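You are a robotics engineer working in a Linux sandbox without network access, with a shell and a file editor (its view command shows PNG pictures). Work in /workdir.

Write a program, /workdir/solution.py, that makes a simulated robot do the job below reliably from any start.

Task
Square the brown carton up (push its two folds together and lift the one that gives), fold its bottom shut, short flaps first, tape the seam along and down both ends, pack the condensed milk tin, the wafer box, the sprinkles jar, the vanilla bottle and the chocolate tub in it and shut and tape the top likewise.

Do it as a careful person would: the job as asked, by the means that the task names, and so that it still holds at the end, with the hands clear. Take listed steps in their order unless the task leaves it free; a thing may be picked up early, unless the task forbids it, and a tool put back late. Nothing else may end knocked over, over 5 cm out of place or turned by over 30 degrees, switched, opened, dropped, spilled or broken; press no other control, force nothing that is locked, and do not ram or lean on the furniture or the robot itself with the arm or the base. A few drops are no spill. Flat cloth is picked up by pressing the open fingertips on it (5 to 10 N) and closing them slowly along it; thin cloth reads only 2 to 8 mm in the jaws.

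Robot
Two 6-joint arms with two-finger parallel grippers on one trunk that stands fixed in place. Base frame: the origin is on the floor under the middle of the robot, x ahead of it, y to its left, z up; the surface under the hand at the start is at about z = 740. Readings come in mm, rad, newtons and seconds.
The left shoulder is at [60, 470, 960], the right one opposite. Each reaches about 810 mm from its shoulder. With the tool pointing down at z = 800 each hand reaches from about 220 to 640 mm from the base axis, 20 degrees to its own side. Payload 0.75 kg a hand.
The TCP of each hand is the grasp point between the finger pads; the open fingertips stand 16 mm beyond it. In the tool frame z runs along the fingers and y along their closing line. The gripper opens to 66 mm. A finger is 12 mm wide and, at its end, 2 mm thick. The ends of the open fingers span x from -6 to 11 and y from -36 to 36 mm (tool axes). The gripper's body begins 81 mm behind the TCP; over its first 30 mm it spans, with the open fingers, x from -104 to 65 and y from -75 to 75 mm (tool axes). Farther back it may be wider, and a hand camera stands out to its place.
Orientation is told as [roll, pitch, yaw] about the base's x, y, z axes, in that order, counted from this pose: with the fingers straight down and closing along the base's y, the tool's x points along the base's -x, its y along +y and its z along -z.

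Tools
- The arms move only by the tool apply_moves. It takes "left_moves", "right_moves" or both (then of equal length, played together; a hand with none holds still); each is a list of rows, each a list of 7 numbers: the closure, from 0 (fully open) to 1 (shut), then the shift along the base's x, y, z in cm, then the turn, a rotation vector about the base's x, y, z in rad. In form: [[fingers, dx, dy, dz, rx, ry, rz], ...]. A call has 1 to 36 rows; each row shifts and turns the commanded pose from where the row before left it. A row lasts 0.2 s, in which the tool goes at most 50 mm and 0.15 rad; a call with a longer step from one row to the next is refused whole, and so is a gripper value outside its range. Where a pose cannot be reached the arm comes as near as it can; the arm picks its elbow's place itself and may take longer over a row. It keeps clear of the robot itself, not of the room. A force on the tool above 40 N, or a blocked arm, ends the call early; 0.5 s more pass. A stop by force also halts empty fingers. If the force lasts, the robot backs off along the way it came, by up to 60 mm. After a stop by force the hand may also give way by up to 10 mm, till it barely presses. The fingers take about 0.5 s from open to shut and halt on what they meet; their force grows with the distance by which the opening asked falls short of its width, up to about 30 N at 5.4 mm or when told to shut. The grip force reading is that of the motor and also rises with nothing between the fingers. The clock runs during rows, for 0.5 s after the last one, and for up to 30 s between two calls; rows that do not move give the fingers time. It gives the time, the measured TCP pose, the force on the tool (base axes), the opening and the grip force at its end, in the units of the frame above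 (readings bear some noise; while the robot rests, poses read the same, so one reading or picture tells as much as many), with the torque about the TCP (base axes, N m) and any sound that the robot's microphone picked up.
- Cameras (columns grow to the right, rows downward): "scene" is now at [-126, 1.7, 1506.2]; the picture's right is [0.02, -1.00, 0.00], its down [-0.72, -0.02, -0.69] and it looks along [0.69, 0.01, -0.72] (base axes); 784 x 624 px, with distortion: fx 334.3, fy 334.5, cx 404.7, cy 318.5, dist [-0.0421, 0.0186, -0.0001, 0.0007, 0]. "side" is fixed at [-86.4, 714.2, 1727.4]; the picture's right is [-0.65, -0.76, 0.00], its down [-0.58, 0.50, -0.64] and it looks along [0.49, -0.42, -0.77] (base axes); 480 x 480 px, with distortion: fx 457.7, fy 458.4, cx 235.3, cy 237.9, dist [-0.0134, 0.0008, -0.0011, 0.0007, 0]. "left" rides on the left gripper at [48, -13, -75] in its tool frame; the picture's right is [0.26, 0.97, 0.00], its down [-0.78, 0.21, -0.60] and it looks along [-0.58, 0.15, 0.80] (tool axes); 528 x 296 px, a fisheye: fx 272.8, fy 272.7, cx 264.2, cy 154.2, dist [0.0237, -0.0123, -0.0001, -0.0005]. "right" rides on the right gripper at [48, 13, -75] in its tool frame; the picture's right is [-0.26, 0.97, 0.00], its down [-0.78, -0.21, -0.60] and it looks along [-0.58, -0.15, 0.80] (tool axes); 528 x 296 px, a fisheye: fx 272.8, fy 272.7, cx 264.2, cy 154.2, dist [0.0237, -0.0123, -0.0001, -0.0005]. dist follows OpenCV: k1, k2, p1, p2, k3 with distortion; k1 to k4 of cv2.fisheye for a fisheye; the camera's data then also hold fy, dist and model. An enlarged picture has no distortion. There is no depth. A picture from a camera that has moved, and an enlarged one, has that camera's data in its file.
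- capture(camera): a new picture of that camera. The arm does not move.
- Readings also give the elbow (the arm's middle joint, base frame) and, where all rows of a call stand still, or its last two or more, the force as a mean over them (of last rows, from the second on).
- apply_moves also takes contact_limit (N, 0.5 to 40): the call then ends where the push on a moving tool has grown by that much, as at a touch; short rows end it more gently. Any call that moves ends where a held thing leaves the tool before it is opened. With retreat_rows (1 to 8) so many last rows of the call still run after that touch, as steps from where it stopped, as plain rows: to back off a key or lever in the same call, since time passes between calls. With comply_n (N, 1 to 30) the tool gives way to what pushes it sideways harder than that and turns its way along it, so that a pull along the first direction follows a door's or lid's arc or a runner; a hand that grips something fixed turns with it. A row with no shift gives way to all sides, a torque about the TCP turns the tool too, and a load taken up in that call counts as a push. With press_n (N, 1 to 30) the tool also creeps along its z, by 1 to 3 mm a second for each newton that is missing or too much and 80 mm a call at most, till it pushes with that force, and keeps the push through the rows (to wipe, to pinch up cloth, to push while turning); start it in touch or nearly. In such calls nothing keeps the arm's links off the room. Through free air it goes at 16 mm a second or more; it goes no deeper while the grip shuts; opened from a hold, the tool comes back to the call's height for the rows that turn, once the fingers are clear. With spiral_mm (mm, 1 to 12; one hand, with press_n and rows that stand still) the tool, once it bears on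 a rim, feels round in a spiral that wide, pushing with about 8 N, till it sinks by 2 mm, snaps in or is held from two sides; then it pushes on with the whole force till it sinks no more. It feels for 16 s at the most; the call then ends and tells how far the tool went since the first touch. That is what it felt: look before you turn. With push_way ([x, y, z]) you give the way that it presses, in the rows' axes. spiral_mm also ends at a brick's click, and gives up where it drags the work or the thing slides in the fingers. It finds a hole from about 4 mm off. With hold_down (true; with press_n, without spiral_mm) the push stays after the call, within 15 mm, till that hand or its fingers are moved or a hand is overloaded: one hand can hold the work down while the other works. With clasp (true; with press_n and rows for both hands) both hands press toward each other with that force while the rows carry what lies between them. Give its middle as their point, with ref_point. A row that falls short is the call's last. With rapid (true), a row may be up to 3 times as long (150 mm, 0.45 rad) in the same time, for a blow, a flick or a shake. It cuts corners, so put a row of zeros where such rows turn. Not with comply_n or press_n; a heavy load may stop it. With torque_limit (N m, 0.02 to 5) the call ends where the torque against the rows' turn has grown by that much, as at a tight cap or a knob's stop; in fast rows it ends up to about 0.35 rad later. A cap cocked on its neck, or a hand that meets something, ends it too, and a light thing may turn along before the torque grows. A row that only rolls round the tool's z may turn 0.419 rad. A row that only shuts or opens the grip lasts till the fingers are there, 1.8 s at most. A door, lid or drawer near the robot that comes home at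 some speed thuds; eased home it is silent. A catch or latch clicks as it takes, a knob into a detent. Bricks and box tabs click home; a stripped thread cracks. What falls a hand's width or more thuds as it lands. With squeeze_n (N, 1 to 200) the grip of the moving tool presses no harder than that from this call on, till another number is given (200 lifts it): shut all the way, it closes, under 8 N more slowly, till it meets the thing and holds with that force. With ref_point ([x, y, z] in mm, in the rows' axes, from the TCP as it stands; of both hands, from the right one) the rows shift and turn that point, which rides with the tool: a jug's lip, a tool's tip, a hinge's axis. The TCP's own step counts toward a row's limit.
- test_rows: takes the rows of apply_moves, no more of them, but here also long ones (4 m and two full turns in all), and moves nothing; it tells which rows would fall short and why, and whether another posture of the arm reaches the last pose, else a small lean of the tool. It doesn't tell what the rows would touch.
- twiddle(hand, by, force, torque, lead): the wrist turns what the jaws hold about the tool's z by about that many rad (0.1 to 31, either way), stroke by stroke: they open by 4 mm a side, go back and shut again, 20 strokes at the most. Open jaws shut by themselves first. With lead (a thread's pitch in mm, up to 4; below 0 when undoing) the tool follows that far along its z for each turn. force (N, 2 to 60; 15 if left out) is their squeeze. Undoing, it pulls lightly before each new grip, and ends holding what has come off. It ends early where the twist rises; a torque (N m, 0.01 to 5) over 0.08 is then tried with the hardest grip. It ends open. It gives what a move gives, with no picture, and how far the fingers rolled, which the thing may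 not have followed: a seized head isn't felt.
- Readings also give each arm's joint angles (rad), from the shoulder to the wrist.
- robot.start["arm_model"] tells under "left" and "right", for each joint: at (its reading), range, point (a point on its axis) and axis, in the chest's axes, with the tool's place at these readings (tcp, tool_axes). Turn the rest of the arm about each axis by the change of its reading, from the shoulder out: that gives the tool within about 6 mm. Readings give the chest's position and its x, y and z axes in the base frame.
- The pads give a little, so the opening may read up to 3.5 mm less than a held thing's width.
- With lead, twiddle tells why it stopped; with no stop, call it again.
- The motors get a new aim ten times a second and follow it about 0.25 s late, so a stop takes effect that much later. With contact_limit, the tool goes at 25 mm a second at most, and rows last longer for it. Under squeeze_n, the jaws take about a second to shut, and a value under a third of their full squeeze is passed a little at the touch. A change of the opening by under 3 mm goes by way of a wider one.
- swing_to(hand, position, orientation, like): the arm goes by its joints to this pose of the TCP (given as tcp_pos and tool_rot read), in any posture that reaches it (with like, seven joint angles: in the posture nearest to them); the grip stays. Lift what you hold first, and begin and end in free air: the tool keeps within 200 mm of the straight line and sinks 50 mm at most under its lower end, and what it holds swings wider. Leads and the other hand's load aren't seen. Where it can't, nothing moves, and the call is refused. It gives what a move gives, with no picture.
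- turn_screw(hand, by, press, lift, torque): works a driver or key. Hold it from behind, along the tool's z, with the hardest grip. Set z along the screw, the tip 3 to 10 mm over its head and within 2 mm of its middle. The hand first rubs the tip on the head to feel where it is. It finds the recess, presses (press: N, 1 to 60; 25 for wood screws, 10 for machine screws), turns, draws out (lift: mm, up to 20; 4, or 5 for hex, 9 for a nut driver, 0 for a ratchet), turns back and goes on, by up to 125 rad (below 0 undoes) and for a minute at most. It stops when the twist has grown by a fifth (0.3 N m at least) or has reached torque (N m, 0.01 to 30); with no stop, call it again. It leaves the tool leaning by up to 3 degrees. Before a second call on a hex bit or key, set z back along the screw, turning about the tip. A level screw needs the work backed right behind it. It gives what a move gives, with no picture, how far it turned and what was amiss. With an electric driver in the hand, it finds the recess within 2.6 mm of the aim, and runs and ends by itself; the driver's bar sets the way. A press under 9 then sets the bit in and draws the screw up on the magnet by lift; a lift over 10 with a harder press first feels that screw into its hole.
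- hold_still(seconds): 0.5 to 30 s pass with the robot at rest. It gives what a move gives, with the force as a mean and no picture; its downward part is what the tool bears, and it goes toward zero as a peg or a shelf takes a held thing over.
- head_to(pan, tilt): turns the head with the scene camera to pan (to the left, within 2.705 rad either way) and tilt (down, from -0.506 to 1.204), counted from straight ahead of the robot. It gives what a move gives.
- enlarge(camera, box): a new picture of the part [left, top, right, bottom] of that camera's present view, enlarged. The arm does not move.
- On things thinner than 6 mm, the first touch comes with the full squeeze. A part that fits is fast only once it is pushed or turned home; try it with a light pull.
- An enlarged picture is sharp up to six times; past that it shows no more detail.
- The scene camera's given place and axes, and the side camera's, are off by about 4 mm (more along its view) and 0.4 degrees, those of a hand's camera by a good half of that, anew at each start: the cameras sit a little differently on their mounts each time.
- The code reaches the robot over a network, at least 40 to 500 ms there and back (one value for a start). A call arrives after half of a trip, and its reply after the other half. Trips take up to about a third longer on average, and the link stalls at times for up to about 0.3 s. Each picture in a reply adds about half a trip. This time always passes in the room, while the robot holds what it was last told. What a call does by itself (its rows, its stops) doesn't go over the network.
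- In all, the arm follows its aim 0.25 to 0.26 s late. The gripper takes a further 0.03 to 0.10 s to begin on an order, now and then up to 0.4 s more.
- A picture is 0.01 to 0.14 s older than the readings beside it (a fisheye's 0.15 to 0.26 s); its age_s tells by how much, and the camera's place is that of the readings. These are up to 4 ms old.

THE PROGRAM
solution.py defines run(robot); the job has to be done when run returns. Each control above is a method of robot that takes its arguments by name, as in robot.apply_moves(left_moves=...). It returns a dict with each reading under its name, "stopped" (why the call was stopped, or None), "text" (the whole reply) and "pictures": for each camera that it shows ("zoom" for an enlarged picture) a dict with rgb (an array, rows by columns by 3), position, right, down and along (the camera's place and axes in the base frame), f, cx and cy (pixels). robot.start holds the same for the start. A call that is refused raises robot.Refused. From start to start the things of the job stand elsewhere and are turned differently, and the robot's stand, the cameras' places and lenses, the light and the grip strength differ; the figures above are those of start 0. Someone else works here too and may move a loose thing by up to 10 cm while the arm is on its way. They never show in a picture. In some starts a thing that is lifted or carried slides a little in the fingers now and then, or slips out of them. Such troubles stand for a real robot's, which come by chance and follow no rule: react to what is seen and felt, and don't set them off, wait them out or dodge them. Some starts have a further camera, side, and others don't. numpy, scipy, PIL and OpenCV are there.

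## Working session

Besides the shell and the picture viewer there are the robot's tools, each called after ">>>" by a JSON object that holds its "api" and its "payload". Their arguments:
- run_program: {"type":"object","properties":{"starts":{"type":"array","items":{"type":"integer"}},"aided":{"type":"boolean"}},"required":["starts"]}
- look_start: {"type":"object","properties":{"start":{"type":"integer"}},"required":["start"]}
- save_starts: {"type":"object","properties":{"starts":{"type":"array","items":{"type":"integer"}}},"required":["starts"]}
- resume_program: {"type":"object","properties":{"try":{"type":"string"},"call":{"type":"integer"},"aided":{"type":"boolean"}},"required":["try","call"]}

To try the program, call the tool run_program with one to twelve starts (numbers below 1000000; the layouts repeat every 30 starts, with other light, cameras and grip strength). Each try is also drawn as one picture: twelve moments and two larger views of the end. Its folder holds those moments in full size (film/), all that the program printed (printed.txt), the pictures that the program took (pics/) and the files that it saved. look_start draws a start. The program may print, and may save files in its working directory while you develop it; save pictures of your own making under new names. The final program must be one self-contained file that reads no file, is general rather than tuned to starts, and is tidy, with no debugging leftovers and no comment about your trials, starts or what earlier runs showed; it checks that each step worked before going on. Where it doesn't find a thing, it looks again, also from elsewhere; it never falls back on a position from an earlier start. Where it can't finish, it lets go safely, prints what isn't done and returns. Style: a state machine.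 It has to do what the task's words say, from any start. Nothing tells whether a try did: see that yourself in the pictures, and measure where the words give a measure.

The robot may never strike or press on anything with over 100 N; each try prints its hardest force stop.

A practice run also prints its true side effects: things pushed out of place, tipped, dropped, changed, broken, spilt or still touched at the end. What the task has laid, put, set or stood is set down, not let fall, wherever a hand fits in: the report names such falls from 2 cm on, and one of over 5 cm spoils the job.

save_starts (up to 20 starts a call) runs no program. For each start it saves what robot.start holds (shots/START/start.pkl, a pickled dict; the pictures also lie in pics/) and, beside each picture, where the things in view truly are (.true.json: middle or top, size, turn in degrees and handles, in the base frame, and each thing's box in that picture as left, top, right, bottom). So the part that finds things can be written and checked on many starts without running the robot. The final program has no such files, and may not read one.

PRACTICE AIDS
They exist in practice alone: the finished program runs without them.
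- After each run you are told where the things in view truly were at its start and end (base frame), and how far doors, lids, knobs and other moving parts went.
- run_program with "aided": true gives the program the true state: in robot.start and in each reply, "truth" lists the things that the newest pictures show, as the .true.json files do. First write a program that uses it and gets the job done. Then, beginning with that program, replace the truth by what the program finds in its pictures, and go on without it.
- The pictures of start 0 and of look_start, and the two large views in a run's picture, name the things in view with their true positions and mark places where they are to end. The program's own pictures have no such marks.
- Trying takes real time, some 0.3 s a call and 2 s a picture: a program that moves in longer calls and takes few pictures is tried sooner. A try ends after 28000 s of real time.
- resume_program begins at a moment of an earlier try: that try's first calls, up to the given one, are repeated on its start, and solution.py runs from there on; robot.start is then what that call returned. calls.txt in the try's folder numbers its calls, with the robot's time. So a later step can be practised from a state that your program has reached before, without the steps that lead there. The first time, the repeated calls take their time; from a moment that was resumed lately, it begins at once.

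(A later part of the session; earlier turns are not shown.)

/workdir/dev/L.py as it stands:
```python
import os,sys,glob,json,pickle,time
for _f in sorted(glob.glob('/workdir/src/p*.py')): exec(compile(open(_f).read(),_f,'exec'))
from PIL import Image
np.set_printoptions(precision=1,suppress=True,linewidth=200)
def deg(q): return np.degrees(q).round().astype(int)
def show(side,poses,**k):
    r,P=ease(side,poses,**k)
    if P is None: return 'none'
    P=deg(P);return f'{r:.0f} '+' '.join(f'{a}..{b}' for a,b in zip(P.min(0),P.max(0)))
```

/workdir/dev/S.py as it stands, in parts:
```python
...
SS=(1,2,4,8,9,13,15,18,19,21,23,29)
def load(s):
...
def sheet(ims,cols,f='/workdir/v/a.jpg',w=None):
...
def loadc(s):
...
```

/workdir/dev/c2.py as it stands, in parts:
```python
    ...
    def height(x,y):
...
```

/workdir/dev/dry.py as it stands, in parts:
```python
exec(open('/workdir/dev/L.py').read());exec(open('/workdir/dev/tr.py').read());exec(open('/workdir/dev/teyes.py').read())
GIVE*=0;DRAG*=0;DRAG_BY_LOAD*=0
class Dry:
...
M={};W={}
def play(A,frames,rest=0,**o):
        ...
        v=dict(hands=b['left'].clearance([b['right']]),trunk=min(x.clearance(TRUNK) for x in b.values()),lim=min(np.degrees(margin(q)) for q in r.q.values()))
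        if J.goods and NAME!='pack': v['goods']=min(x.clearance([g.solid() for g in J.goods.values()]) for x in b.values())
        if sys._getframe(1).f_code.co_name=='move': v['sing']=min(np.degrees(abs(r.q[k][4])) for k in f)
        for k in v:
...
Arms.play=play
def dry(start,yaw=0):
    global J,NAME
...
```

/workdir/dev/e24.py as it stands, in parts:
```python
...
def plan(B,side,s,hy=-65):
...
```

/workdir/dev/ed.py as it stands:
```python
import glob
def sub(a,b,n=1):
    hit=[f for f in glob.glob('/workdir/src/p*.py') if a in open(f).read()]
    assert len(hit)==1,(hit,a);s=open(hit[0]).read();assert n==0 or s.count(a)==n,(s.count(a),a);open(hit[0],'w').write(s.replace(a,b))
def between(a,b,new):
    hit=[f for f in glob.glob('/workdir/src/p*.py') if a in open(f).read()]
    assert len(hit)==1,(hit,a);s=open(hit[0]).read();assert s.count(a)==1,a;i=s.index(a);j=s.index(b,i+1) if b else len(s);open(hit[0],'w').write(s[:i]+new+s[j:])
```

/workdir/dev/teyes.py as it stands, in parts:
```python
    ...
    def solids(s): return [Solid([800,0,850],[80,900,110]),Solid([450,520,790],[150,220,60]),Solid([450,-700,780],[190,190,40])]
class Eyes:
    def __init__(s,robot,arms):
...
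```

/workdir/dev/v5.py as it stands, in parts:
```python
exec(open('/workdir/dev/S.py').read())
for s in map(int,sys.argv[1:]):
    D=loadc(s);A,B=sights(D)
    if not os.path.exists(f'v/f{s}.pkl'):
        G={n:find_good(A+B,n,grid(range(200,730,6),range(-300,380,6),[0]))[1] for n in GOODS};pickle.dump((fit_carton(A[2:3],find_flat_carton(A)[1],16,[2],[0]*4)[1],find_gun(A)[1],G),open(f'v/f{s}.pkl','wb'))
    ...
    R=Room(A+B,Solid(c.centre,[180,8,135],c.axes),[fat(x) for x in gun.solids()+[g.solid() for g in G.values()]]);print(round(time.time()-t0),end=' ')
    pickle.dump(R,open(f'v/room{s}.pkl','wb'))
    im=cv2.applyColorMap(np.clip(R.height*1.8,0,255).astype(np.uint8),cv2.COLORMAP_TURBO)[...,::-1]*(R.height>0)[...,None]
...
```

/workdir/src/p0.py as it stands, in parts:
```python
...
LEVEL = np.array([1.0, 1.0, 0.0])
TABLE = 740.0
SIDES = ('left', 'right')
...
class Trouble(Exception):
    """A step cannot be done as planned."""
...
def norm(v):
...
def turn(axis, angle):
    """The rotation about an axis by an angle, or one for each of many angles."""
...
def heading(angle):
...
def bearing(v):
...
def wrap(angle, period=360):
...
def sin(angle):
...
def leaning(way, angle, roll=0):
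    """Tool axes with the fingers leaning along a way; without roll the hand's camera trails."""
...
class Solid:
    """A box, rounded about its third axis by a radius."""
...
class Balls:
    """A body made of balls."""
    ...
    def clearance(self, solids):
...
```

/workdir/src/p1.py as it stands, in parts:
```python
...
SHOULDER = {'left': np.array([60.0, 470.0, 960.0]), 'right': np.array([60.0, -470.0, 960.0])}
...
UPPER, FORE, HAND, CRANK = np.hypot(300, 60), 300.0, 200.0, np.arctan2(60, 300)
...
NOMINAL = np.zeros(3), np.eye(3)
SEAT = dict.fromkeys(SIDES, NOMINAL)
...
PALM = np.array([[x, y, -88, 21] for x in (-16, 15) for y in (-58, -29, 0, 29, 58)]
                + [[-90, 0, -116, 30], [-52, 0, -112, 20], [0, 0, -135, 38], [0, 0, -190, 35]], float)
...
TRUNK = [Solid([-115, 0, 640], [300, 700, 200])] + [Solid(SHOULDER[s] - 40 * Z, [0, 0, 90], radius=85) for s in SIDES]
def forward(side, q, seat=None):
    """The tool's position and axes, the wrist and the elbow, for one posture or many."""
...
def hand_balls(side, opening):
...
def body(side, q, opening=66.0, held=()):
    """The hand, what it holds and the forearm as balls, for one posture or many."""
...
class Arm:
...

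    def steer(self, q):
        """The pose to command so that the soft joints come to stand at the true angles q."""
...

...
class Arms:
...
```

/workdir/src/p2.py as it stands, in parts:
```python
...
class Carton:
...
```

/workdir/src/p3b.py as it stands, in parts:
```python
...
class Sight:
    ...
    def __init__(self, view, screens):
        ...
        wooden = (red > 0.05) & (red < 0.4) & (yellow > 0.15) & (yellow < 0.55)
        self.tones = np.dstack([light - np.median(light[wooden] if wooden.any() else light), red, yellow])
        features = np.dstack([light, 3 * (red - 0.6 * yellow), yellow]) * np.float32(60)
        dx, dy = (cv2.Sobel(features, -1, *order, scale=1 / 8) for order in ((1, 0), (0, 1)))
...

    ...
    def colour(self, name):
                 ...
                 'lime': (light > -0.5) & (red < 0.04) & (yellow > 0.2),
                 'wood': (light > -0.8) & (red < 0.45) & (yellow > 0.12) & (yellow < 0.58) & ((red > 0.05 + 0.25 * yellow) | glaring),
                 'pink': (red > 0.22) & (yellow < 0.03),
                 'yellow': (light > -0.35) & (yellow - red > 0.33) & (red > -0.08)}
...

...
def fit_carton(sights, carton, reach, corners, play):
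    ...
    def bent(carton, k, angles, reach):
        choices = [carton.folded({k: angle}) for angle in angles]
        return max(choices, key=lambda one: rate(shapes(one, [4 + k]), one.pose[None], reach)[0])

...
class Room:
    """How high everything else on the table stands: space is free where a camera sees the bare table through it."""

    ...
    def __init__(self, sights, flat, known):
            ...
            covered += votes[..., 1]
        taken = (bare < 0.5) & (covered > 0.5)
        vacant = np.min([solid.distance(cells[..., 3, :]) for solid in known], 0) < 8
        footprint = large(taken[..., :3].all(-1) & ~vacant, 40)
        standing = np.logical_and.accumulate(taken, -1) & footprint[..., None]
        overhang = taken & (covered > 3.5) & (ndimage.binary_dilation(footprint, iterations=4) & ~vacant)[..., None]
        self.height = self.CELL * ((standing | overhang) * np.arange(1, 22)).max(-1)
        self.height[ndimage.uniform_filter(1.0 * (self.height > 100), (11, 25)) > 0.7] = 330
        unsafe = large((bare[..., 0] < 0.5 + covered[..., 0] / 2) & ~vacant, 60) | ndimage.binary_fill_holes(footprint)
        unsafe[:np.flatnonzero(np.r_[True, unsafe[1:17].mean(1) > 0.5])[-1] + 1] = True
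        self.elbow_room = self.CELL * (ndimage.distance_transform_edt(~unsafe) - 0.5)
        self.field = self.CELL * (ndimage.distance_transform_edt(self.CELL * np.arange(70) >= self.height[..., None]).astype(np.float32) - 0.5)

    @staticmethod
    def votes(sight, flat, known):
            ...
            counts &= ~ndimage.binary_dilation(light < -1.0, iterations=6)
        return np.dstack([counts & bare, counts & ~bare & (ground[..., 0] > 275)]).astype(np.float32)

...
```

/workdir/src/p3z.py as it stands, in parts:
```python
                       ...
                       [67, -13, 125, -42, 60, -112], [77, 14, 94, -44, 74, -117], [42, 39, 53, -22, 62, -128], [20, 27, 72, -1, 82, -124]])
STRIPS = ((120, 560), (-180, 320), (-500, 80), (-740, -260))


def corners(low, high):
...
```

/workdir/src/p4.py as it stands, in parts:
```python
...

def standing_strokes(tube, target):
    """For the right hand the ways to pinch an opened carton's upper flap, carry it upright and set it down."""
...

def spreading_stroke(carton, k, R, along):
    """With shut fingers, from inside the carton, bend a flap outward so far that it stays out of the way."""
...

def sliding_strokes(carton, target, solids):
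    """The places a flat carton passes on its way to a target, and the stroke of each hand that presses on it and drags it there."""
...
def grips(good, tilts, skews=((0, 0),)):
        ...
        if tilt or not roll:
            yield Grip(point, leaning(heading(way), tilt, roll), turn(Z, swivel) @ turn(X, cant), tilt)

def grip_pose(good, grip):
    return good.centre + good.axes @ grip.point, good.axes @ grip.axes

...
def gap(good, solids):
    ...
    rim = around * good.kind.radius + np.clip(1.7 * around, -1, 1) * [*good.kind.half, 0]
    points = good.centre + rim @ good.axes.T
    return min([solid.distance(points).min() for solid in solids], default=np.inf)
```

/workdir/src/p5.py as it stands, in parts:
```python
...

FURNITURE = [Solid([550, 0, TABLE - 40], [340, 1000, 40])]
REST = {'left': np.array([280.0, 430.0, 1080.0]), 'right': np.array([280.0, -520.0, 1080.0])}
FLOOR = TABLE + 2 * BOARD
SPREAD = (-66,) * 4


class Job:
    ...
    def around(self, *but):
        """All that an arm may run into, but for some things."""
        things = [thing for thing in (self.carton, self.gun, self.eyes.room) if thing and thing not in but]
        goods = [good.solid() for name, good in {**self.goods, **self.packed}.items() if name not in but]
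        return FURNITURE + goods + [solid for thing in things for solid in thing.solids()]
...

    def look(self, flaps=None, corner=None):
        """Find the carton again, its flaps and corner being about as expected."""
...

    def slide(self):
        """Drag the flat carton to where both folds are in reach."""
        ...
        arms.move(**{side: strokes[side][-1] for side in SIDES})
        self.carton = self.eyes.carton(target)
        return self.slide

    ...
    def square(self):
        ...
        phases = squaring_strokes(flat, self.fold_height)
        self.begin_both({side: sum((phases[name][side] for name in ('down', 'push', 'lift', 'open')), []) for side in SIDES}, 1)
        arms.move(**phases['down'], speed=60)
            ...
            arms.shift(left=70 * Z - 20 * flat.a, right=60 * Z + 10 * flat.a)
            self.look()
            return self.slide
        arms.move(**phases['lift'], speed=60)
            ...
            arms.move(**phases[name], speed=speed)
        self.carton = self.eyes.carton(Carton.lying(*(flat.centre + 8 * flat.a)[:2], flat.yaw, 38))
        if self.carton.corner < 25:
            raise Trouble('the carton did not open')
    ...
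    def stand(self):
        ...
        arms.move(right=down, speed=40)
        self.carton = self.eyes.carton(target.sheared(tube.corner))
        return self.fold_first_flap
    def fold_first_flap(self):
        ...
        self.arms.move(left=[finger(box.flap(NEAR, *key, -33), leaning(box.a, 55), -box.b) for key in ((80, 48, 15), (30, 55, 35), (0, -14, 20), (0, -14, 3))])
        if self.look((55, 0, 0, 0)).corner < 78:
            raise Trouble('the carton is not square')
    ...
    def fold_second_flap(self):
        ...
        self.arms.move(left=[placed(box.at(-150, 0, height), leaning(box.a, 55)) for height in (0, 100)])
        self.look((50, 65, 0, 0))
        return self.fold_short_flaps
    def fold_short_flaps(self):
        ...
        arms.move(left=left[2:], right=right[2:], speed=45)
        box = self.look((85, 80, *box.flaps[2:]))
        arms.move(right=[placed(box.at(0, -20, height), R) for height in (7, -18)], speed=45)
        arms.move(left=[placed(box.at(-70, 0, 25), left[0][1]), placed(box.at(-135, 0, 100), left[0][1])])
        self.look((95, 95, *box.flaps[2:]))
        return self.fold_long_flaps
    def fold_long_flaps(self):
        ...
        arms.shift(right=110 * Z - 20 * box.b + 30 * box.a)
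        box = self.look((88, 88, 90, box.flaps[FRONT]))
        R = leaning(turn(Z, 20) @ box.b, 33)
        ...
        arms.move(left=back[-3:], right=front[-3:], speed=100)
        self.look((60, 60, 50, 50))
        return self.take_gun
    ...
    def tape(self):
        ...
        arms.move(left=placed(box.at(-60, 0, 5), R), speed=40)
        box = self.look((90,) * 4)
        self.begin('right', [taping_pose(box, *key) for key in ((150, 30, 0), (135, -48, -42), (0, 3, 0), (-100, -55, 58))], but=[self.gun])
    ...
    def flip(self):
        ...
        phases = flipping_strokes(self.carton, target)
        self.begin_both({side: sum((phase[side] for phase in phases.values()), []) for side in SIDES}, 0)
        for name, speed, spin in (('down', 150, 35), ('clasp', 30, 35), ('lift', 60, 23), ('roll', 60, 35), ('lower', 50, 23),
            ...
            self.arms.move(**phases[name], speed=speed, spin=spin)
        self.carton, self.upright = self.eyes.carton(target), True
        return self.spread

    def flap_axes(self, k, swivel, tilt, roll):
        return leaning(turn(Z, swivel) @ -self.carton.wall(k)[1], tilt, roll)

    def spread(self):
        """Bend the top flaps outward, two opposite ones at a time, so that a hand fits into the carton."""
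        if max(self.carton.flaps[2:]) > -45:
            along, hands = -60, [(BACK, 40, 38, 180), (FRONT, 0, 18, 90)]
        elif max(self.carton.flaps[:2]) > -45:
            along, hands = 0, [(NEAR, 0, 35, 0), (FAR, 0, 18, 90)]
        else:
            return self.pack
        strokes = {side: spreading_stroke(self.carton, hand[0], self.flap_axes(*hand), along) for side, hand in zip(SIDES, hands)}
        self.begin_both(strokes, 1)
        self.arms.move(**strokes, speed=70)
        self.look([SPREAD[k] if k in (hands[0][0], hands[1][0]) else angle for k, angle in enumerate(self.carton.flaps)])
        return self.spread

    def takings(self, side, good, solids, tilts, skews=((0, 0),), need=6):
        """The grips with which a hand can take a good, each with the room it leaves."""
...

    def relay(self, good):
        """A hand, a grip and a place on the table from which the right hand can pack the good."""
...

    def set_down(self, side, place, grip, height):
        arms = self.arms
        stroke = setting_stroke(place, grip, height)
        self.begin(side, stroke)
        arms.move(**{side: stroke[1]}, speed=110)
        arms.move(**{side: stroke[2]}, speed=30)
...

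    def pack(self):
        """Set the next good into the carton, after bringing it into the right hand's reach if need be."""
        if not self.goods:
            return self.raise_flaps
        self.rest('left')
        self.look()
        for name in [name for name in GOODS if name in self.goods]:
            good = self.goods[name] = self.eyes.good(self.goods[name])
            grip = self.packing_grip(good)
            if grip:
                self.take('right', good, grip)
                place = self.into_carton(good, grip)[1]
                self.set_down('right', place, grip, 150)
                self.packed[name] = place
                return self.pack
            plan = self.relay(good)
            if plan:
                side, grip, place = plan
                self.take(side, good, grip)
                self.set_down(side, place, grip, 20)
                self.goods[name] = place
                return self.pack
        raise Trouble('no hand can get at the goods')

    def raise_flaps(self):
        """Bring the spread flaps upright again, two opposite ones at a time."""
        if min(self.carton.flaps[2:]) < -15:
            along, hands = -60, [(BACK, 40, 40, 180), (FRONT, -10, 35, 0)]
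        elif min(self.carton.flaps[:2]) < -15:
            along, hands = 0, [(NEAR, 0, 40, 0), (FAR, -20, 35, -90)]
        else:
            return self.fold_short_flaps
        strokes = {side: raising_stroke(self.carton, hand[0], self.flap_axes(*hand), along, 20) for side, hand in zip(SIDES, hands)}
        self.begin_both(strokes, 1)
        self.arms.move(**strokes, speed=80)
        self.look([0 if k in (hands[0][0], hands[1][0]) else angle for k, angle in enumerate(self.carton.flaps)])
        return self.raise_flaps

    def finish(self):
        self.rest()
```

View /workdir/v/a.jpg

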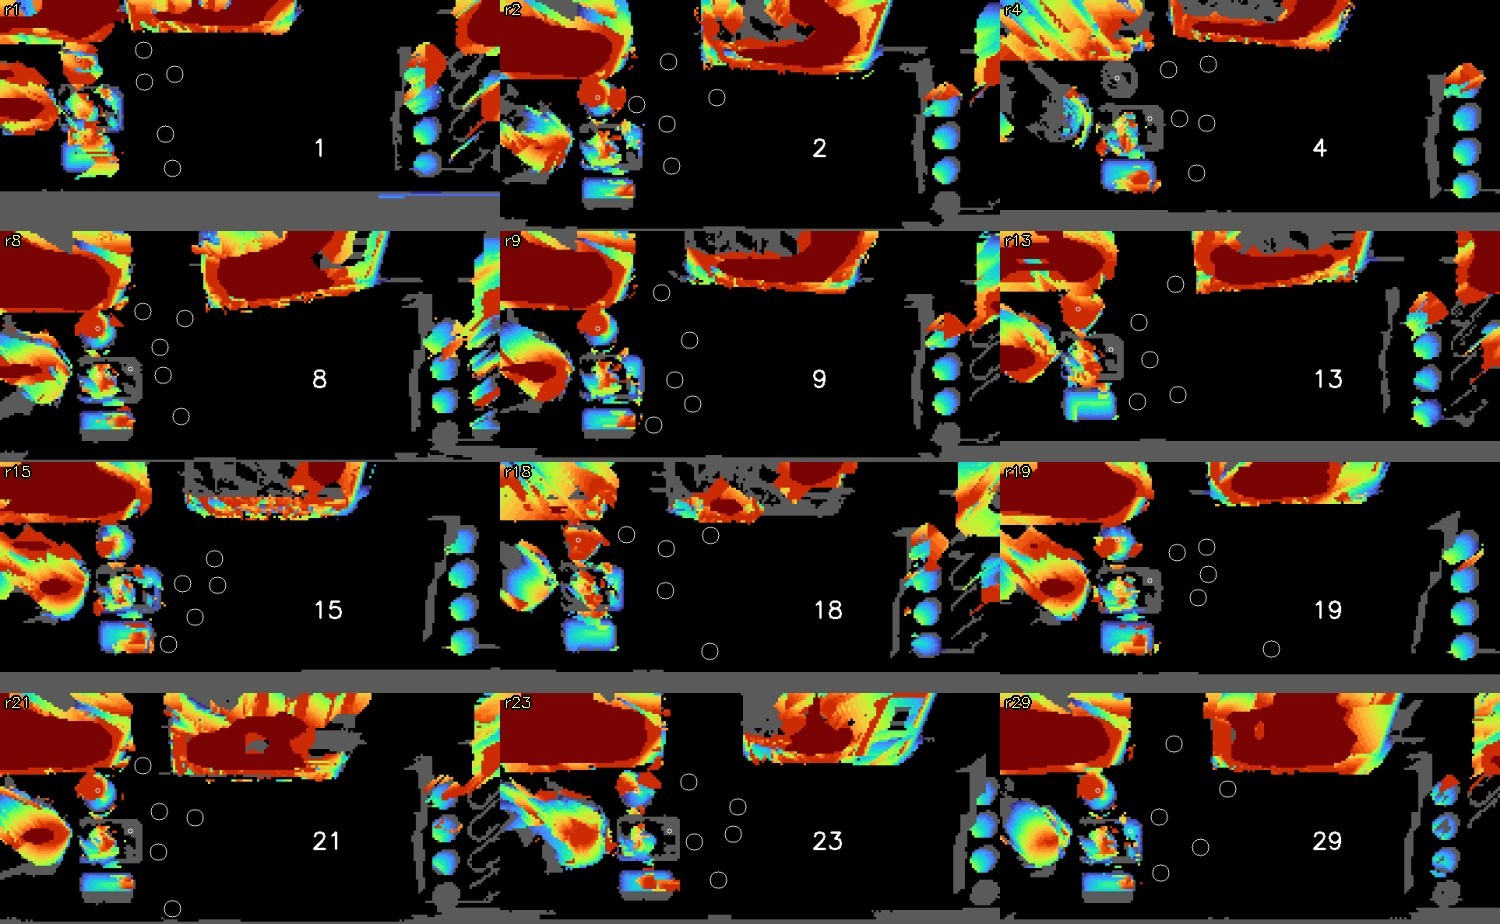

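```bash
cd /workdir && python3 - <<'E'
exec(open('dev/ed.py').read())
sub("""(yellow > 0.12) & (yellow < 0.58) & ((red > 0.05 + 0.25 * yellow) | glaring),""",
"""(yellow > 0.12) & (yellow < 0.58)
                 & ((red > 0.05 + 0.25 * yellow) & (red + yellow > 0.52 * self.warmth) | glaring),""")
sub('''        self.tones = np.dstack([light - np.median(light[wooden] if wooden.any() else light), red, yellow])
''','''        wooden |= not wooden.any()
        self.tones, self.warmth = np.dstack([light - np.median(light[wooden]), red, yellow]), np.percentile((red + yellow)[wooden], 80)
''')
between('        taken = (bare < 0.5)','        self.field = ','''        vacant = np.min([solid.distance(cells[..., 3, :]) for solid in known], 0) < 8
        footprint = ndimage.binary_fill_holes(ndimage.binary_closing((covered[..., 1] > 0.5 + 1.5 * bare[..., 1]) & ~vacant, iterations=2))
        footprint = large(ndimage.binary_opening(footprint & ~vacant, iterations=2), 40)
        taken = (bare < 0.5 + 0.1 * covered) & (covered > 0.5)
        standing = np.logical_and.accumulate(taken | (cells[..., 2] < TABLE + 36), -1) & footprint[..., None]
        overhang = taken & (covered > 3.5) & (ndimage.binary_dilation(footprint, iterations=2) & ~vacant)[..., None]
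        self.height = self.CELL * ((standing | overhang) * np.arange(1, 22)).max(-1)
        self.height[ndimage.binary_dilation(ndimage.binary_erosion(footprint, np.ones((13, 35))), np.ones((1, 35)))] = 330
        footprint[:np.flatnonzero(np.r_[True, (bare[1:17, :, 0] < 0.5).mean(1) > 0.4])[-1] + 1] = True
        self.elbow_room = self.CELL * (ndimage.distance_transform_edt(~footprint) - 0.5)
''')
sub("(ground[..., 0] > 275)]","(ground[..., 0] > 225)]")
E
dev/par dev/v5.py; dev/m.py 3 500 v/r{1,2,4,8,9,13,15,18,19,21,23,29}.png
```

```text
8 8 8 8 8 8 7 8 8 8 8 8 
```

View /workdir/v/a.jpg

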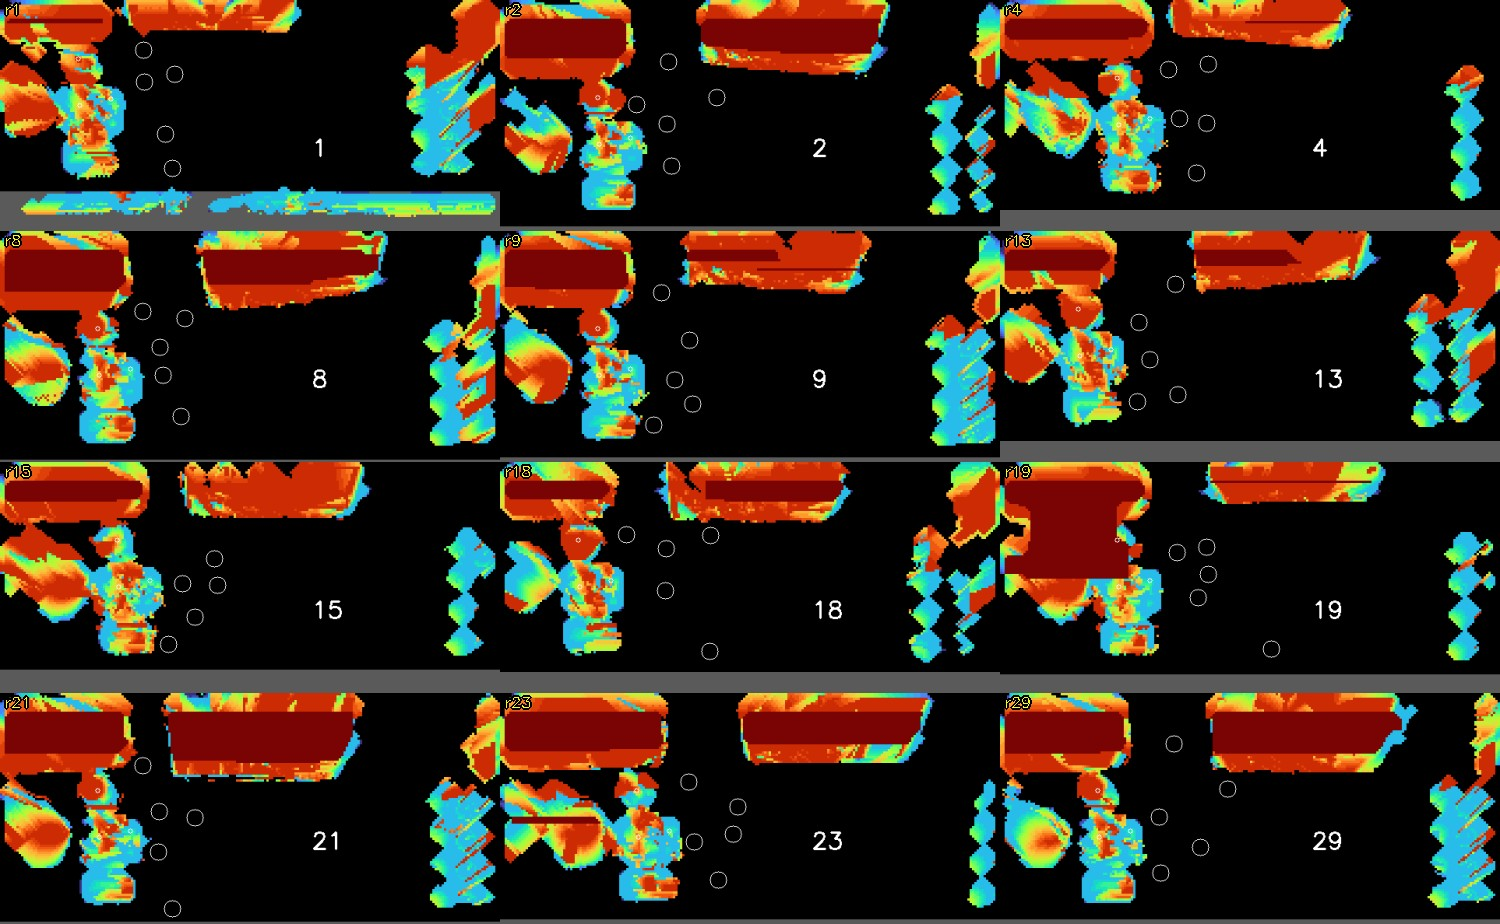

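```bash
cd /workdir && python3 - <<'E'
exec(open('dev/ed.py').read())
between('        self.height[ndimage.binary_dilation(ndimage.binary_erosion','        self.elbow_room =','''        self.height[footprint & np.roll(footprint, 5, 0) & (cells[..., 0, 0] > 660)] = 330
        edge = np.flatnonzero(np.r_[True, (bare[1:17, :, 0] < 0.5).mean(1) > 0.4])[-1] + 1
        footprint[:edge], self.height[:edge + 3] = True, 0
''')
sub('''    """How high everything else on the table stands: space is free where a camera sees the bare table through it."""''',
'''    """How high everything else on the table stands. Space is free where a camera sees the bare table through it.

    What stands at the back, where no camera looks from behind, is taken to be tall."""''')
sub('''key=lambda one: rate(shapes(one, [4 + k]), one.pose[None], reach)[0])''','''key=lambda one: rate(shapes(one, [4 + k]), one.pose[None], reach)[0] - 0.05 * abs(one.flaps[k] - carton.flaps[k]))''')
between('class Eyes:',None,'''def padded(solid, by):
    return Solid(solid.centre, solid.half + by, solid.axes, solid.radius)


class Eyes:
    """Takes pictures and finds the things in them."""

    def __init__(self, robot, arms):
        self.robot, self.arms = robot, arms
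        self.mounts = {camera: np.zeros(6) for camera in ('scene', *SIDES)}
        self.scene = self.room = None

    def aim(self):
        self.robot.head_to(pan=0.0, tilt=0.9)
        self.scene = View(self.robot.capture(camera='scene')['pictures']['scene'])

    def zoom(self, points):
        """An enlarged view of the scene camera that holds some points."""
        pixels = self.scene.project(points)
        box = np.clip([pixels.min(0) - 6, pixels.max(0) + 6], 0, self.scene.size).astype(int).ravel().tolist()
        return View(self.robot.enlarge(camera='scene', box=box)['pictures']['zoom'])

    def shot(self, side):
        """A hand, its joint readings and the view of its camera."""
        self.arms.last = self.robot.hold_still(seconds=0.5)
        return side, self.arms.joints(side) - self.arms[side].offset, View(self.robot.capture(camera=side)['pictures'][side])

    def head_sight(self, view, screens=()):
        return Sight(view.moved(self.mounts['scene']), [*screens, TRUNK[0], *map(self.arms.body, SIDES)])

    def hand_sight(self, side, reading, view):
        p, R = forward(side, reading + self.arms[side].offset)[:2]
        fingers = hand_balls(side, self.arms.opening(side))[len(PALM) + 1:]
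        return Sight(view.moved(self.mounts[side]).carried(forward(side, reading, NOMINAL), (p, R)), [Balls(p + fingers[:, :3] @ R.T, fingers[:, 3])])

    def survey(self, shots):
        """Calibrate the arms by the hands' shots, map the room, and find the carton, the tape gun and the goods."""
        views = [self.zoom(corners((190, low, TABLE), (730, high, TABLE + 90))) for low, high in STRIPS]
        rating, flat = find_flat_carton([self.head_sight(view) for view in views])
        if rating < 0.2:
            raise Trouble('the flat carton is not to be seen')
        u, v = (PLAN - lying_point(flat, 0, 0, 0)) @ flat.a, (PLAN - flat.centre) @ flat.c
        table = TableMap(views, PLAN + (np.interp(u, [-100, 50], [7, 12.3]) * (abs(u - 75) < 177) * (abs(v) < 131))[..., None] * Z)
        marked = [(*shot, *marks) for shot in shots for marks in [table.landmarks(shot[2])] if marks]
        mounts, offsets, seats, miss = calibrate(self.scene, marked)
        if miss > 1.2 or min(sum(shot[0] == side for shot in marked) for side in SIDES) < 5:
            raise Trouble('the cameras do not agree on where the hands are')
        self.mounts = mounts
        for side in SIDES:
            self.arms[side].calibrate(offsets[side], seats[side])
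        from_head = [self.head_sight(view) for view in views]
        sights = from_head + [self.hand_sight(*shot) for shot in shots]
        found = {name: find_good(sights, name, ANYWHERE) for name in GOODS}
        found['tape gun'] = find_gun(from_head)
        for name, (rating, _) in found.items():
            if rating < 0.13:
                raise Trouble(f'the {name} is not to be seen')
        gun, goods = found['tape gun'][1], {name: found[name][1] for name in GOODS}
        known = [padded(solid, 4) for solid in gun.solids() + [good.solid() for good in goods.values()]]
        self.room = Room(sights, Solid(flat.centre, [180, 8, 135], flat.axes), known)
        return flat, gun, goods

    def carton(self, expected, reach, corners, play, screens):
        """The carton as it is seen, near where it is expected."""
        points = np.vstack([board_edges(expected.sheared(corner))[0][::7, 0] for corner in (min(corners), max(corners))])
        view = self.zoom(np.vstack([points + (reach + 12) * way for way in (X, -X, Y, -Y, 3 * Z)]))
        rating, carton = fit_carton([self.head_sight(view, screens)], expected, reach, corners, play)
        if rating < 0.15:
            raise Trouble('the carton is not as expected')
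        return carton

    def gun(self, expected):
        view = self.zoom(expected.at(corners((-390, -110, 0), (110, 210, 30))))
        rating, gun = find_gun([self.head_sight(view)])
        if rating < 0.35:
            raise Trouble('the tape gun is not to be seen')
        return gun

    def goods(self, goods, screens):
        """The goods as the scene camera sees them now; one that is hidden stays where it was last seen."""
        centres = np.array([good.centre for good in goods.values()])
        view = self.zoom(corners(centres.min(0) - [130, 130, 45], centres.max(0) + [130, 130, 45]))
        sight, found = self.head_sight(view, screens), {}
        for name, good in goods.items():
            rating, seen = find_good([sight], name, good.centre * LEVEL + grid(range(-125, 126, 5), range(-125, 126, 5), [0]))
            found[name] = seen if rating > 0.24 else good
        return found

    def at_hand(self, side, good):
        """A good as the camera of the hand above it sees it, or None."""
        spots = good.centre * LEVEL + grid(range(-120, 121, 4), range(-120, 121, 4), [0])
        rating, seen = find_good([self.hand_sight(*self.shot(side))], good.name, spots)
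        return seen if seen and rating > (0.08 if norm(seen.centre - good.centre) < 10 else 0.2) else None
''')
sub('''STRIPS = ((120, 560), (-180, 320), (-500, 80), (-740, -260))
''','''STRIPS = ((120, 560), (-180, 320), (-500, 80), (-740, -260))
ANYWHERE = grid(range(200, 740, 6), range(-340, 400, 6), [0])
''')
sub('''    def steer(self, q):''','''    def calibrate(self, offset, seat):
        self.q, self.offset, SEAT[self.side] = self.q + offset - self.offset, offset, seat

    def steer(self, q):''')
sub('''    points = good.centre + rim @ good.axes.T
''','''    points = good.centre + np.vstack([rim, rim + good.kind.height / 2 * Z]) @ good.axes.T
''')
sub('''def standing_strokes(''','''def joined(phases, *names):
    """For each hand one stroke through some phases, or through all."""
    return {side: sum((phases[name][side] for name in names or phases), []) for side in SIDES}


def standing_strokes(''')
sub("{side: sum((phases[name][side] for name in ('down', 'push', 'lift', 'open')), []) for side in SIDES}","joined(phases, 'down', 'push', 'lift', 'open')")
sub("{side: sum((phase[side] for phase in phases.values()), []) for side in SIDES}","joined(phases)")
between('def spreading_stroke(','def sliding_strokes(','''def flap_axes(carton, k, swivel, tilt, roll):
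    return leaning(turn(Z, swivel) @ -carton.wall(k)[1], tilt, roll)


def spreading_strokes(carton, flaps):
    """With shut fingers, from inside the carton, each hand bends a flap outward so far that it stays out of the way."""
    hands = {NEAR: (0, 35, 0), FAR: (0, 18, 90), BACK: (40, 38, 180), FRONT: (0, 18, 90)}
    keys = [(0, 120, -32), (0, 50, -30)] + [(angle, 52, np.interp(angle, [-70, -15], [-2, -16])) for angle in range(-15, -131, -15)]
    keys += [(-130, 52, -2), (-90, 52, -14), (-60, 70, -40)]
    return {side: [tip_on_flap(carton, k, flap_axes(carton, k, *hands[k]), *key, -60 * (k >= BACK)) for key in keys] for side, k in zip(SIDES, flaps)}


def raising_strokes(carton, flaps):
    """With shut fingers, from under its edge, each hand brings a spread flap up."""
    hands, strokes = {NEAR: (0, 40, 0), FAR: (-20, 35, -90), BACK: (40, 40, 180), FRONT: (-10, 35, 0)}, {}
    for side, k in zip(SIDES, flaps):
        rest = carton.flaps[k]
        keys = [(rest, 125, -50), (rest, 110, 20), (rest, 62, 22)]
        keys += [(angle, 60, np.interp(angle, [-60, 0], [16, 3])) for angle in np.linspace(rest + 15, 20, 7)] + [(0, 62, 35), (0, 120, 45)]
        strokes[side] = [tip_on_flap(carton, k, flap_axes(carton, k, *hands[k]), *key, -60 * (k >= BACK)) for key in keys]
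    return strokes


''')
between('    def look(self, flaps','    def slide(self):','''    def look(self, expected=None, flaps=None, corners=None, reach=12):
        """Find the carton again. Flaps gives the least and the greatest angle of those flaps that have been moved."""
        expected, flaps = expected or self.carton, flaps or {}
        play = [np.ptp(flaps[k]) / 2 if k in flaps else 7.5 * (expected.c[2] > 0.5) for k in range(4)]
        expected = expected.folded({k: np.mean(span) for k, span in flaps.items()})
        self.carton = self.eyes.carton(expected, reach, corners or [expected.corner], play, [good.solid() for good in self.goods.values()])
        return self.carton

    # ---- finding things and making room

    def survey(self):
        """Look at the table with the head and from many sides with both hands."""
        for side in SIDES:
            self.arms.swing(side, self.arms.joints(side))
        self.rest()
        self.eyes.aim()
        shots = []
        for side in SIDES:
            for q in OUTLOOKS:
                self.arms.travel(side, q, self.around(), 0)
                shots.append(self.eyes.shot(side))
            self.rest(side)
        self.carton, self.gun, self.goods = self.eyes.survey(shots)
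        roll = self.gun.at(Gun.ROLL)[1]
        self.flat_place = Carton.lying(438, max(roll + 255, -180), -92)
        self.place = 405, max(roll + 225, -170)
        return self.make_room

    def swept(self):
        """The space near the table that the carton and the left hand will pass through before the goods are packed."""
        way, sliding = sliding_strokes(self.carton, self.flat_place, self.gun.solids())
        box = self.station(True)
        solids = [Solid(flat.centre, [177, 90, 132], flat.axes) for flat in way] + [Solid(box.centre, [LONG / 2 + 60, SHORT / 2 + 60, 90], box.axes)]
        for strokes in (sliding, joined(squaring_strokes(self.flat_place, 10), 'down', 'push', 'lift', 'open', 'ease', 'off'),
                        joined(flipping_strokes(self.station(False), box)), *(spreading_strokes(box, flaps) for flaps in PAIRS)):
            path = ease('left', strokes['left'])[1]
            if path is not None:
                hand = body('left', path)
                low = hand.centres[..., 2] - hand.radii < TABLE + 100
                solids += [Balls(hand.centres[low], np.broadcast_to(hand.radii, low.shape)[low])] * bool(low.any())
        return solids

    def free_places(self, good, solids):
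        """Places on the bare table that leave room around a good, those near the right shoulder first."""
        size = good.kind.radius + norm(good.kind.half)
        spots = grid(range(230, 640, 10), range(-150, 340, 10), [TABLE + good.kind.height])
        room = np.min([self.eyes.room.bare_around(spots)] + [solid.distance(spots - z * Z) for solid in solids for z in (0, 40)], 0) - size
        cost = np.minimum(norm((spots - SHOULDER['right']) * LEVEL), 640) + 0.3 * norm(spots - good.centre) - 4 * np.minimum(room, 35)
        return [Good.standing(good.name, *spot[:2], bearing(spot - SHOULDER['right'])) for spot in peaks(spots, (2000 - cost) * (room > 14), 12, 35)]

    def make_room(self):
        """Move one of the goods that stand in the way of the work on the carton."""
        self.rest()
        self.look(reach=16)
        self.goods, swept = self.eyes.goods(self.goods, []), self.swept()
        hindering = sorted((good for good in self.goods.values() if gap(good, swept) < 7), key=lambda good: gap(good, swept))
        if not hindering:
            return self.slide
        for good in hindering:
            if self.shift_good(good, self.free_places(good, swept + self.around(good.name)[1:])):
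                return self.make_room
        raise Trouble(f'the {hindering[0].name} cannot be moved out of the way')

''')
sub("self.carton = self.eyes.carton(target)\n        return self.slide","self.look(target, reach=32)\n        return self.slide")
sub('''        self.carton = self.eyes.carton(Carton.lying(*(flat.centre + 8 * flat.a)[:2], flat.yaw, 38))
        if self.carton.corner < 25:''','''        if self.look(Carton.lying(*(flat.centre + 8 * flat.a)[:2], flat.yaw, 38), corners=range(2, 71, 4), reach=28).corner < 25:''')
sub("self.carton = self.eyes.carton(target.sheared(tube.corner))","self.look(target, corners=range(20, 73, 4), reach=16)")
sub("self.look((55, 0, 0, 0)).corner","self.look(flaps={NEAR: (20, 90)}, corners=range(60, 94, 3)).corner")
sub("self.look((50, 65, 0, 0))","self.look(flaps={NEAR: (20, 90), FAR: (20, 90)}, corners=SQUARE)")
sub("self.look((85, 80, *box.flaps[2:]))","self.look(flaps={NEAR: (60, 110), FAR: (55, 105)})")
sub("self.look((95, 95, *box.flaps[2:]))","self.look(flaps={NEAR: (70, 115), FAR: (70, 115)}, corners=SQUARE)")
sub("self.look((88, 88, 90, box.flaps[FRONT]))","self.look(flaps={NEAR: (80, 95), FAR: (80, 95), BACK: (80, 95)})")
sub("self.look((60, 60, 50, 50))","self.look(flaps={NEAR: (45, 90), FAR: (45, 90), BACK: (20, 80), FRONT: (20, 80)})")
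sub("self.look((90,) * 4)","self.look(flaps=SHUT)")
sub("        self.look()\n        return self.finish if","        self.look(flaps=SHUT, reach=24)\n        return self.finish if")
sub("        self.carton, self.upright = self.eyes.carton(target), True\n","        self.look(target, dict.fromkeys(range(4), (-25, 25)), SQUARE, 24)\n        self.upright = True\n")
between('    def flap_axes(self','    def takings(','''    def spread(self):
        """Bend the top flaps outward, two opposite ones at a time, so that a hand fits into the carton."""
        for flaps in PAIRS:
            if max(self.carton.flaps[flaps]) > -42:
                strokes = spreading_strokes(self.carton, flaps)
                self.begin_both(strokes, 1)
                self.arms.move(**strokes, speed=70)
                self.look(flaps=dict.fromkeys(flaps, (-110, 10)), reach=24)
                return self.spread
        return self.pack

''')
between('    def raise_flaps(self','    def finish(','''    def raise_flaps(self):
        """Bring the spread flaps upright again, two opposite ones at a time."""
        for flaps in PAIRS:
            if min(self.carton.flaps[flaps]) < -20:
                strokes = raising_strokes(self.carton, flaps)
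                self.begin_both(strokes, 1)
                self.arms.move(**strokes, speed=80)
                self.look(flaps=dict.fromkeys(flaps, (-70, 50)))
                return self.raise_flaps
        return self.fold_short_flaps

''')
sub('SPREAD = (-66,) * 4\n','''PAIRS = [BACK, FRONT], [NEAR, FAR]
SQUARE, SHUT = range(84, 97, 3), dict.fromkeys(range(4), (85, 95))
''')
sub('''FURNITURE = [Solid([550, 0, TABLE - 40], [340, 1000, 40])]
''','''FURNITURE = [Solid([550, 0, TABLE - 40], [340, 1000, 40])]
UNSEEN = [Solid([600, 0, 800], [400, 1000, 80]), Solid([800, 0, 900], [180, 1000, 150])]
''')
sub('''        things = [thing for thing in (self.carton, self.gun, self.eyes.room) if thing and thing not in but]
''','''        if not self.carton:
            return UNSEEN
        things = [thing for thing in (self.carton, self.gun, self.eyes.room) if thing not in but]
''')
between('    def relay(self','    def set_down(','''    def shift_good(self, good, places):
        """Move a good to one of some places on the table; tells whether a hand can do so."""
        solids = self.around(good.name)
        for tilt, side in itertools.product(range(0, 71, 10), SIDES):
            reach = UPPER + FORE + HAND * sin(tilt) - 8
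            near = [place for place in places if norm((place.centre - SHOULDER[side]) * LEVEL) < reach][:4]
            found = sorted(self.takings(side, good, solids, [tilt]), key=lambda choice: -choice[0]) if near else []
            for place, (_, grip) in itertools.product(near, found[:3]):
                turned = [Good(good.name, place.centre, turn(Z, angle) @ good.axes) for angle in sorted(range(-160, 181, 20), key=abs)]
                for target in turned:
                    if ease(side, setting_stroke(target, grip), solids, good.kind.width + 22)[0] > 8:
                        if self.take(side, good, grip):
                            self.set_down(side, target, grip, 20)
                            self.goods[good.name] = target
                        return True
        return False

    def take(self, side, good, grip):
        """Pick a good up, unless it turns out to stand elsewhere."""
        arms, width = self.arms, good.kind.width
        self.begin(side, taking_stroke(good, grip), max(1 - (width + 22) / 66, 0))
        seen = self.eyes.at_hand(side, good)
        if not seen:
            raise Trouble(f'the {good.name} is not where it was')
        print('   take', side, good.name, grip.tilt, (seen.centre - good.centre)[:2])  #D
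        if norm(seen.centre - good.centre) > 8 or not good.kind.radius and abs(wrap(seen.yaw - good.yaw, 180)) > 8:
            self.goods[good.name] = seen
            return False
        stroke = taking_stroke(Good(good.name, seen.centre, good.axes), grip)
        arms.move(**{side: stroke[:2]}, speed=70)
        arms.move(**{side: (None, None, 1)}, rest=2)
        if abs(arms.opening(side) - width + 1.5) > 5:
            raise Trouble(f'the hand missed the {good.name}')
        arms[side].held = [held_balls(good, grip)]
        arms.move(**{side: stroke[2]}, speed=60)
        return True

''')
sub("        self.begin(side, stroke)\n","        self.begin(side, stroke, but=[place.name])\n")
between('    def pack(self','    def raise_flaps(','''    def pack(self):
        """Set the next good into the carton, or bring one into the right hand's reach."""
        self.rest()
        self.look()
        if not self.goods:
            return self.raise_flaps
        self.goods = self.eyes.goods(self.goods, self.carton.solids())
        for good in self.goods.values():
            grip = self.packing_grip(good)
            if grip:
                place = self.into_carton(good, grip)[1]
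                if self.take('right', good, grip):
                    self.set_down('right', place, grip, 150)
                    self.packed[good.name] = place
                    del self.goods[good.name]
                return self.pack
        for good in self.goods.values():
            places = filter(self.packing_grip, self.free_places(good, self.around(good.name)[1:]))
            if self.shift_good(good, list(itertools.islice(places, 4))):
                return self.pack
        raise Trouble('no hand can get at the goods')

''')
sub('''    return good.centre + good.axes @ grip.point, good.axes @ grip.axes''','''    return good.centre + good.axes @ grip.point, good.axes @ grip.axes''')
sub('''            yield Grip(point, leaning(heading(way), tilt, roll), turn''','''            axes = leaning(heading(way), tilt, roll)
            yield Grip(point - 3 * axes[:, 0], axes, turn''')
s=open('dev/dry.py').read()
s=s.replace("exec(open('/workdir/dev/L.py').read());exec(open('/workdir/dev/tr.py').read());exec(open('/workdir/dev/teyes.py').read())","exec(open('/workdir/dev/S.py').read())")
s=s[:s.index('def dry(')].replace("NAME!='pack'","NAME not in('pack','make_room')").replace("        if sys._getframe(1)","        if J.carton: v['room']=min(x.clearance([J.eyes.room]) for x in b.values())\n        if sys._getframe(1)")+'''def dry(start,verb):
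    global J,NAME
    def sv(s,shots): s.room=pickle.load(open(f'/workdir/v/room{start}.pkl','rb'));return pickle.load(open(f'/workdir/v/f{start}.pkl','rb'))
    Eyes.survey=sv;Eyes.aim=Eyes.shot=lambda *a:0;Eyes.carton=lambda s,e,*a:e;Eyes.goods=Eyes.gun=lambda s,g,*a:g;Eyes.at_hand=lambda s,a,g:g
    J=Job(Dry());state=J.survey;out=[];T0=time.time()
    globals()['print']=lambda *a,**k:out.append(f'{a[1][0]}-{a[2].split()[-1]}{a[3]}') if 'take' in a[0] else 0
    try:
      while state:
        NAME=state.__name__;M.clear();t0=time.time();state=state()
        w=[f'{k}{v:.0f}'+f'@{W.get(k)}'*verb for k,v in M.items() if (v<(12 if k!='jump' else -20) if verb else k in('room','goods','trunk') and v<3)]
        if w or verb: out.append(NAME+(f' t{J.arms.robot.t:.0f} cpu{time.time()-t0:.0f} '*verb)+'('+' '.join(w)+')'+'\\n'*verb)
        if NAME=='flip': out.append('|')
    except Trouble as e: out.append(f'FAIL {NAME} {e}')
    del globals()['print'];print(start,*out,f't{J.arms.robot.t:.0f} cpu{time.time()-T0:.0f}',flush=True)
if __name__=='__main__':
    for s in sys.argv[1:]: dry(int(s),len(sys.argv)==2)
''';open('dev/dry.py','w').write(s)
E
rm v/f*.pkl; dev/par dev/v5.py; dev/par dev/dry.py
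```

```text
8 7 7 7 7 8 8 7 8 7 7 7 
Still running in the background as job /tmp/bash_jobs.1000/695ed5e253c6 (pid 8377).
```

```bash
cat /tmp/a /tmp/b | cut -c1-420; kill -- -8377
```

```text
1 l-jar0 l-tin0 flip(trunk2) | l-jar0 r-jar5 FAIL pack no hand can get at the goods t386 cpu11
2 l-tin0 l-bottle20 take_gun(room-13) tape(room-10) put_gun_back(room-13) flip(trunk2 room-6) | spread(room-6) r-tin5 l-jar0 r-jar0 l-bottle10 r-bottle0 l-tub20 r-tub10 FAIL pack no hand can get at the goods t512 cpu16
15 l-bottle0 l-tin10 FAIL make_room the chocolate tub cannot be moved out of the way t94 cpu2
18 l-bottle0 FAIL make_room the wafer box cannot be moved out of the way t76 cpu1
19 r-tin10 l-tub0 l-bottle10 flip(trunk2) | r-tin5 l-box10 r-box5 l-jar20 r-jar10 l-bottle10 r-bottle10 l-tub0 r-tub10 t713 cpu17
21 l-box0 take_gun(room3) put_gun_back(room3) flip(trunk2 room-6) | spread(room-6) r-bottle10 l-tin0 r-tin15 l-box0 r-box5 l-jar0 l-jar0 r-jar10 FAIL pack no hand can get at the goods t511 cpu25
23 l-jar10 l-box50 l-bottle0 FAIL make_room the condensed milk tin cannot be moved out of the way t127 cpu2
29 r-bottle20 l-jar0 tape(room-21) flip(trunk2 room-6) | spread(room-6) r-bottle0 l-tin0 r-tin15 l-jar0 r-jar10 l-tub0 r-tub10 FAIL pack no hand can get at the goods t518 cpu20
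```

```bash
cd /workdir && pkill -f dry.py
sed -i 's/      while state:/      for _ in range(60):\n        if not state: break/' dev/dry.py
cat > dev/v6.py <<'E'
exec(open('/workdir/dev/dry.py').read().split("if __name__")[0])
ims=[]
xs,ys=np.arange(720,200,-2.),np.arange(380,-300,-2.);G=grid(xs,ys,[0]).reshape(len(xs),len(ys),3)
for s in SS:
    J=Job(Dry());J.eyes.room=pickle.load(open(f'v/room{s}.pkl','rb'));J.carton,J.gun,J.goods=pickle.load(open(f'v/f{s}.pkl','rb'))
    roll=J.gun.at(Gun.ROLL)[1];J.flat_place=Carton.lying(438, max(roll + 255, -180), -92);J.place=405, max(roll + 225, -170)
    sw=J.swept();im=np.zeros((*G.shape[:2],3));im[(J.eyes.room.bare_around(G.reshape(-1,3))<0).reshape(G.shape[:2])]=130
    for k,x in enumerate(sw):
        m=np.array([x.distance(r+822*Z) for r in G])<0
        if k<5: im[m]=(90,60,20)
        else: im[m&~ndimage.binary_erosion(m)]=[(255,160,0),(255,0,0),(0,255,0),(0,120,255),(255,0,255),(0,255,255)][k-5]
    for g in J.goods.values(): im[g.solid().distance(G+780*Z)<0]=255
    for a in SIDES: im[abs(norm((G-SHOULDER[a])*LEVEL)-600)<1]=200
    im=im.astype(np.uint8);cv2.putText(im,f'{s} {len(sw)}',(5,250),0,.7,(255,255,255),2);ims.append(im)
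sheet(ims,4,w=400)
E
python3 dev/v6.py
```

```text
(no output)
```

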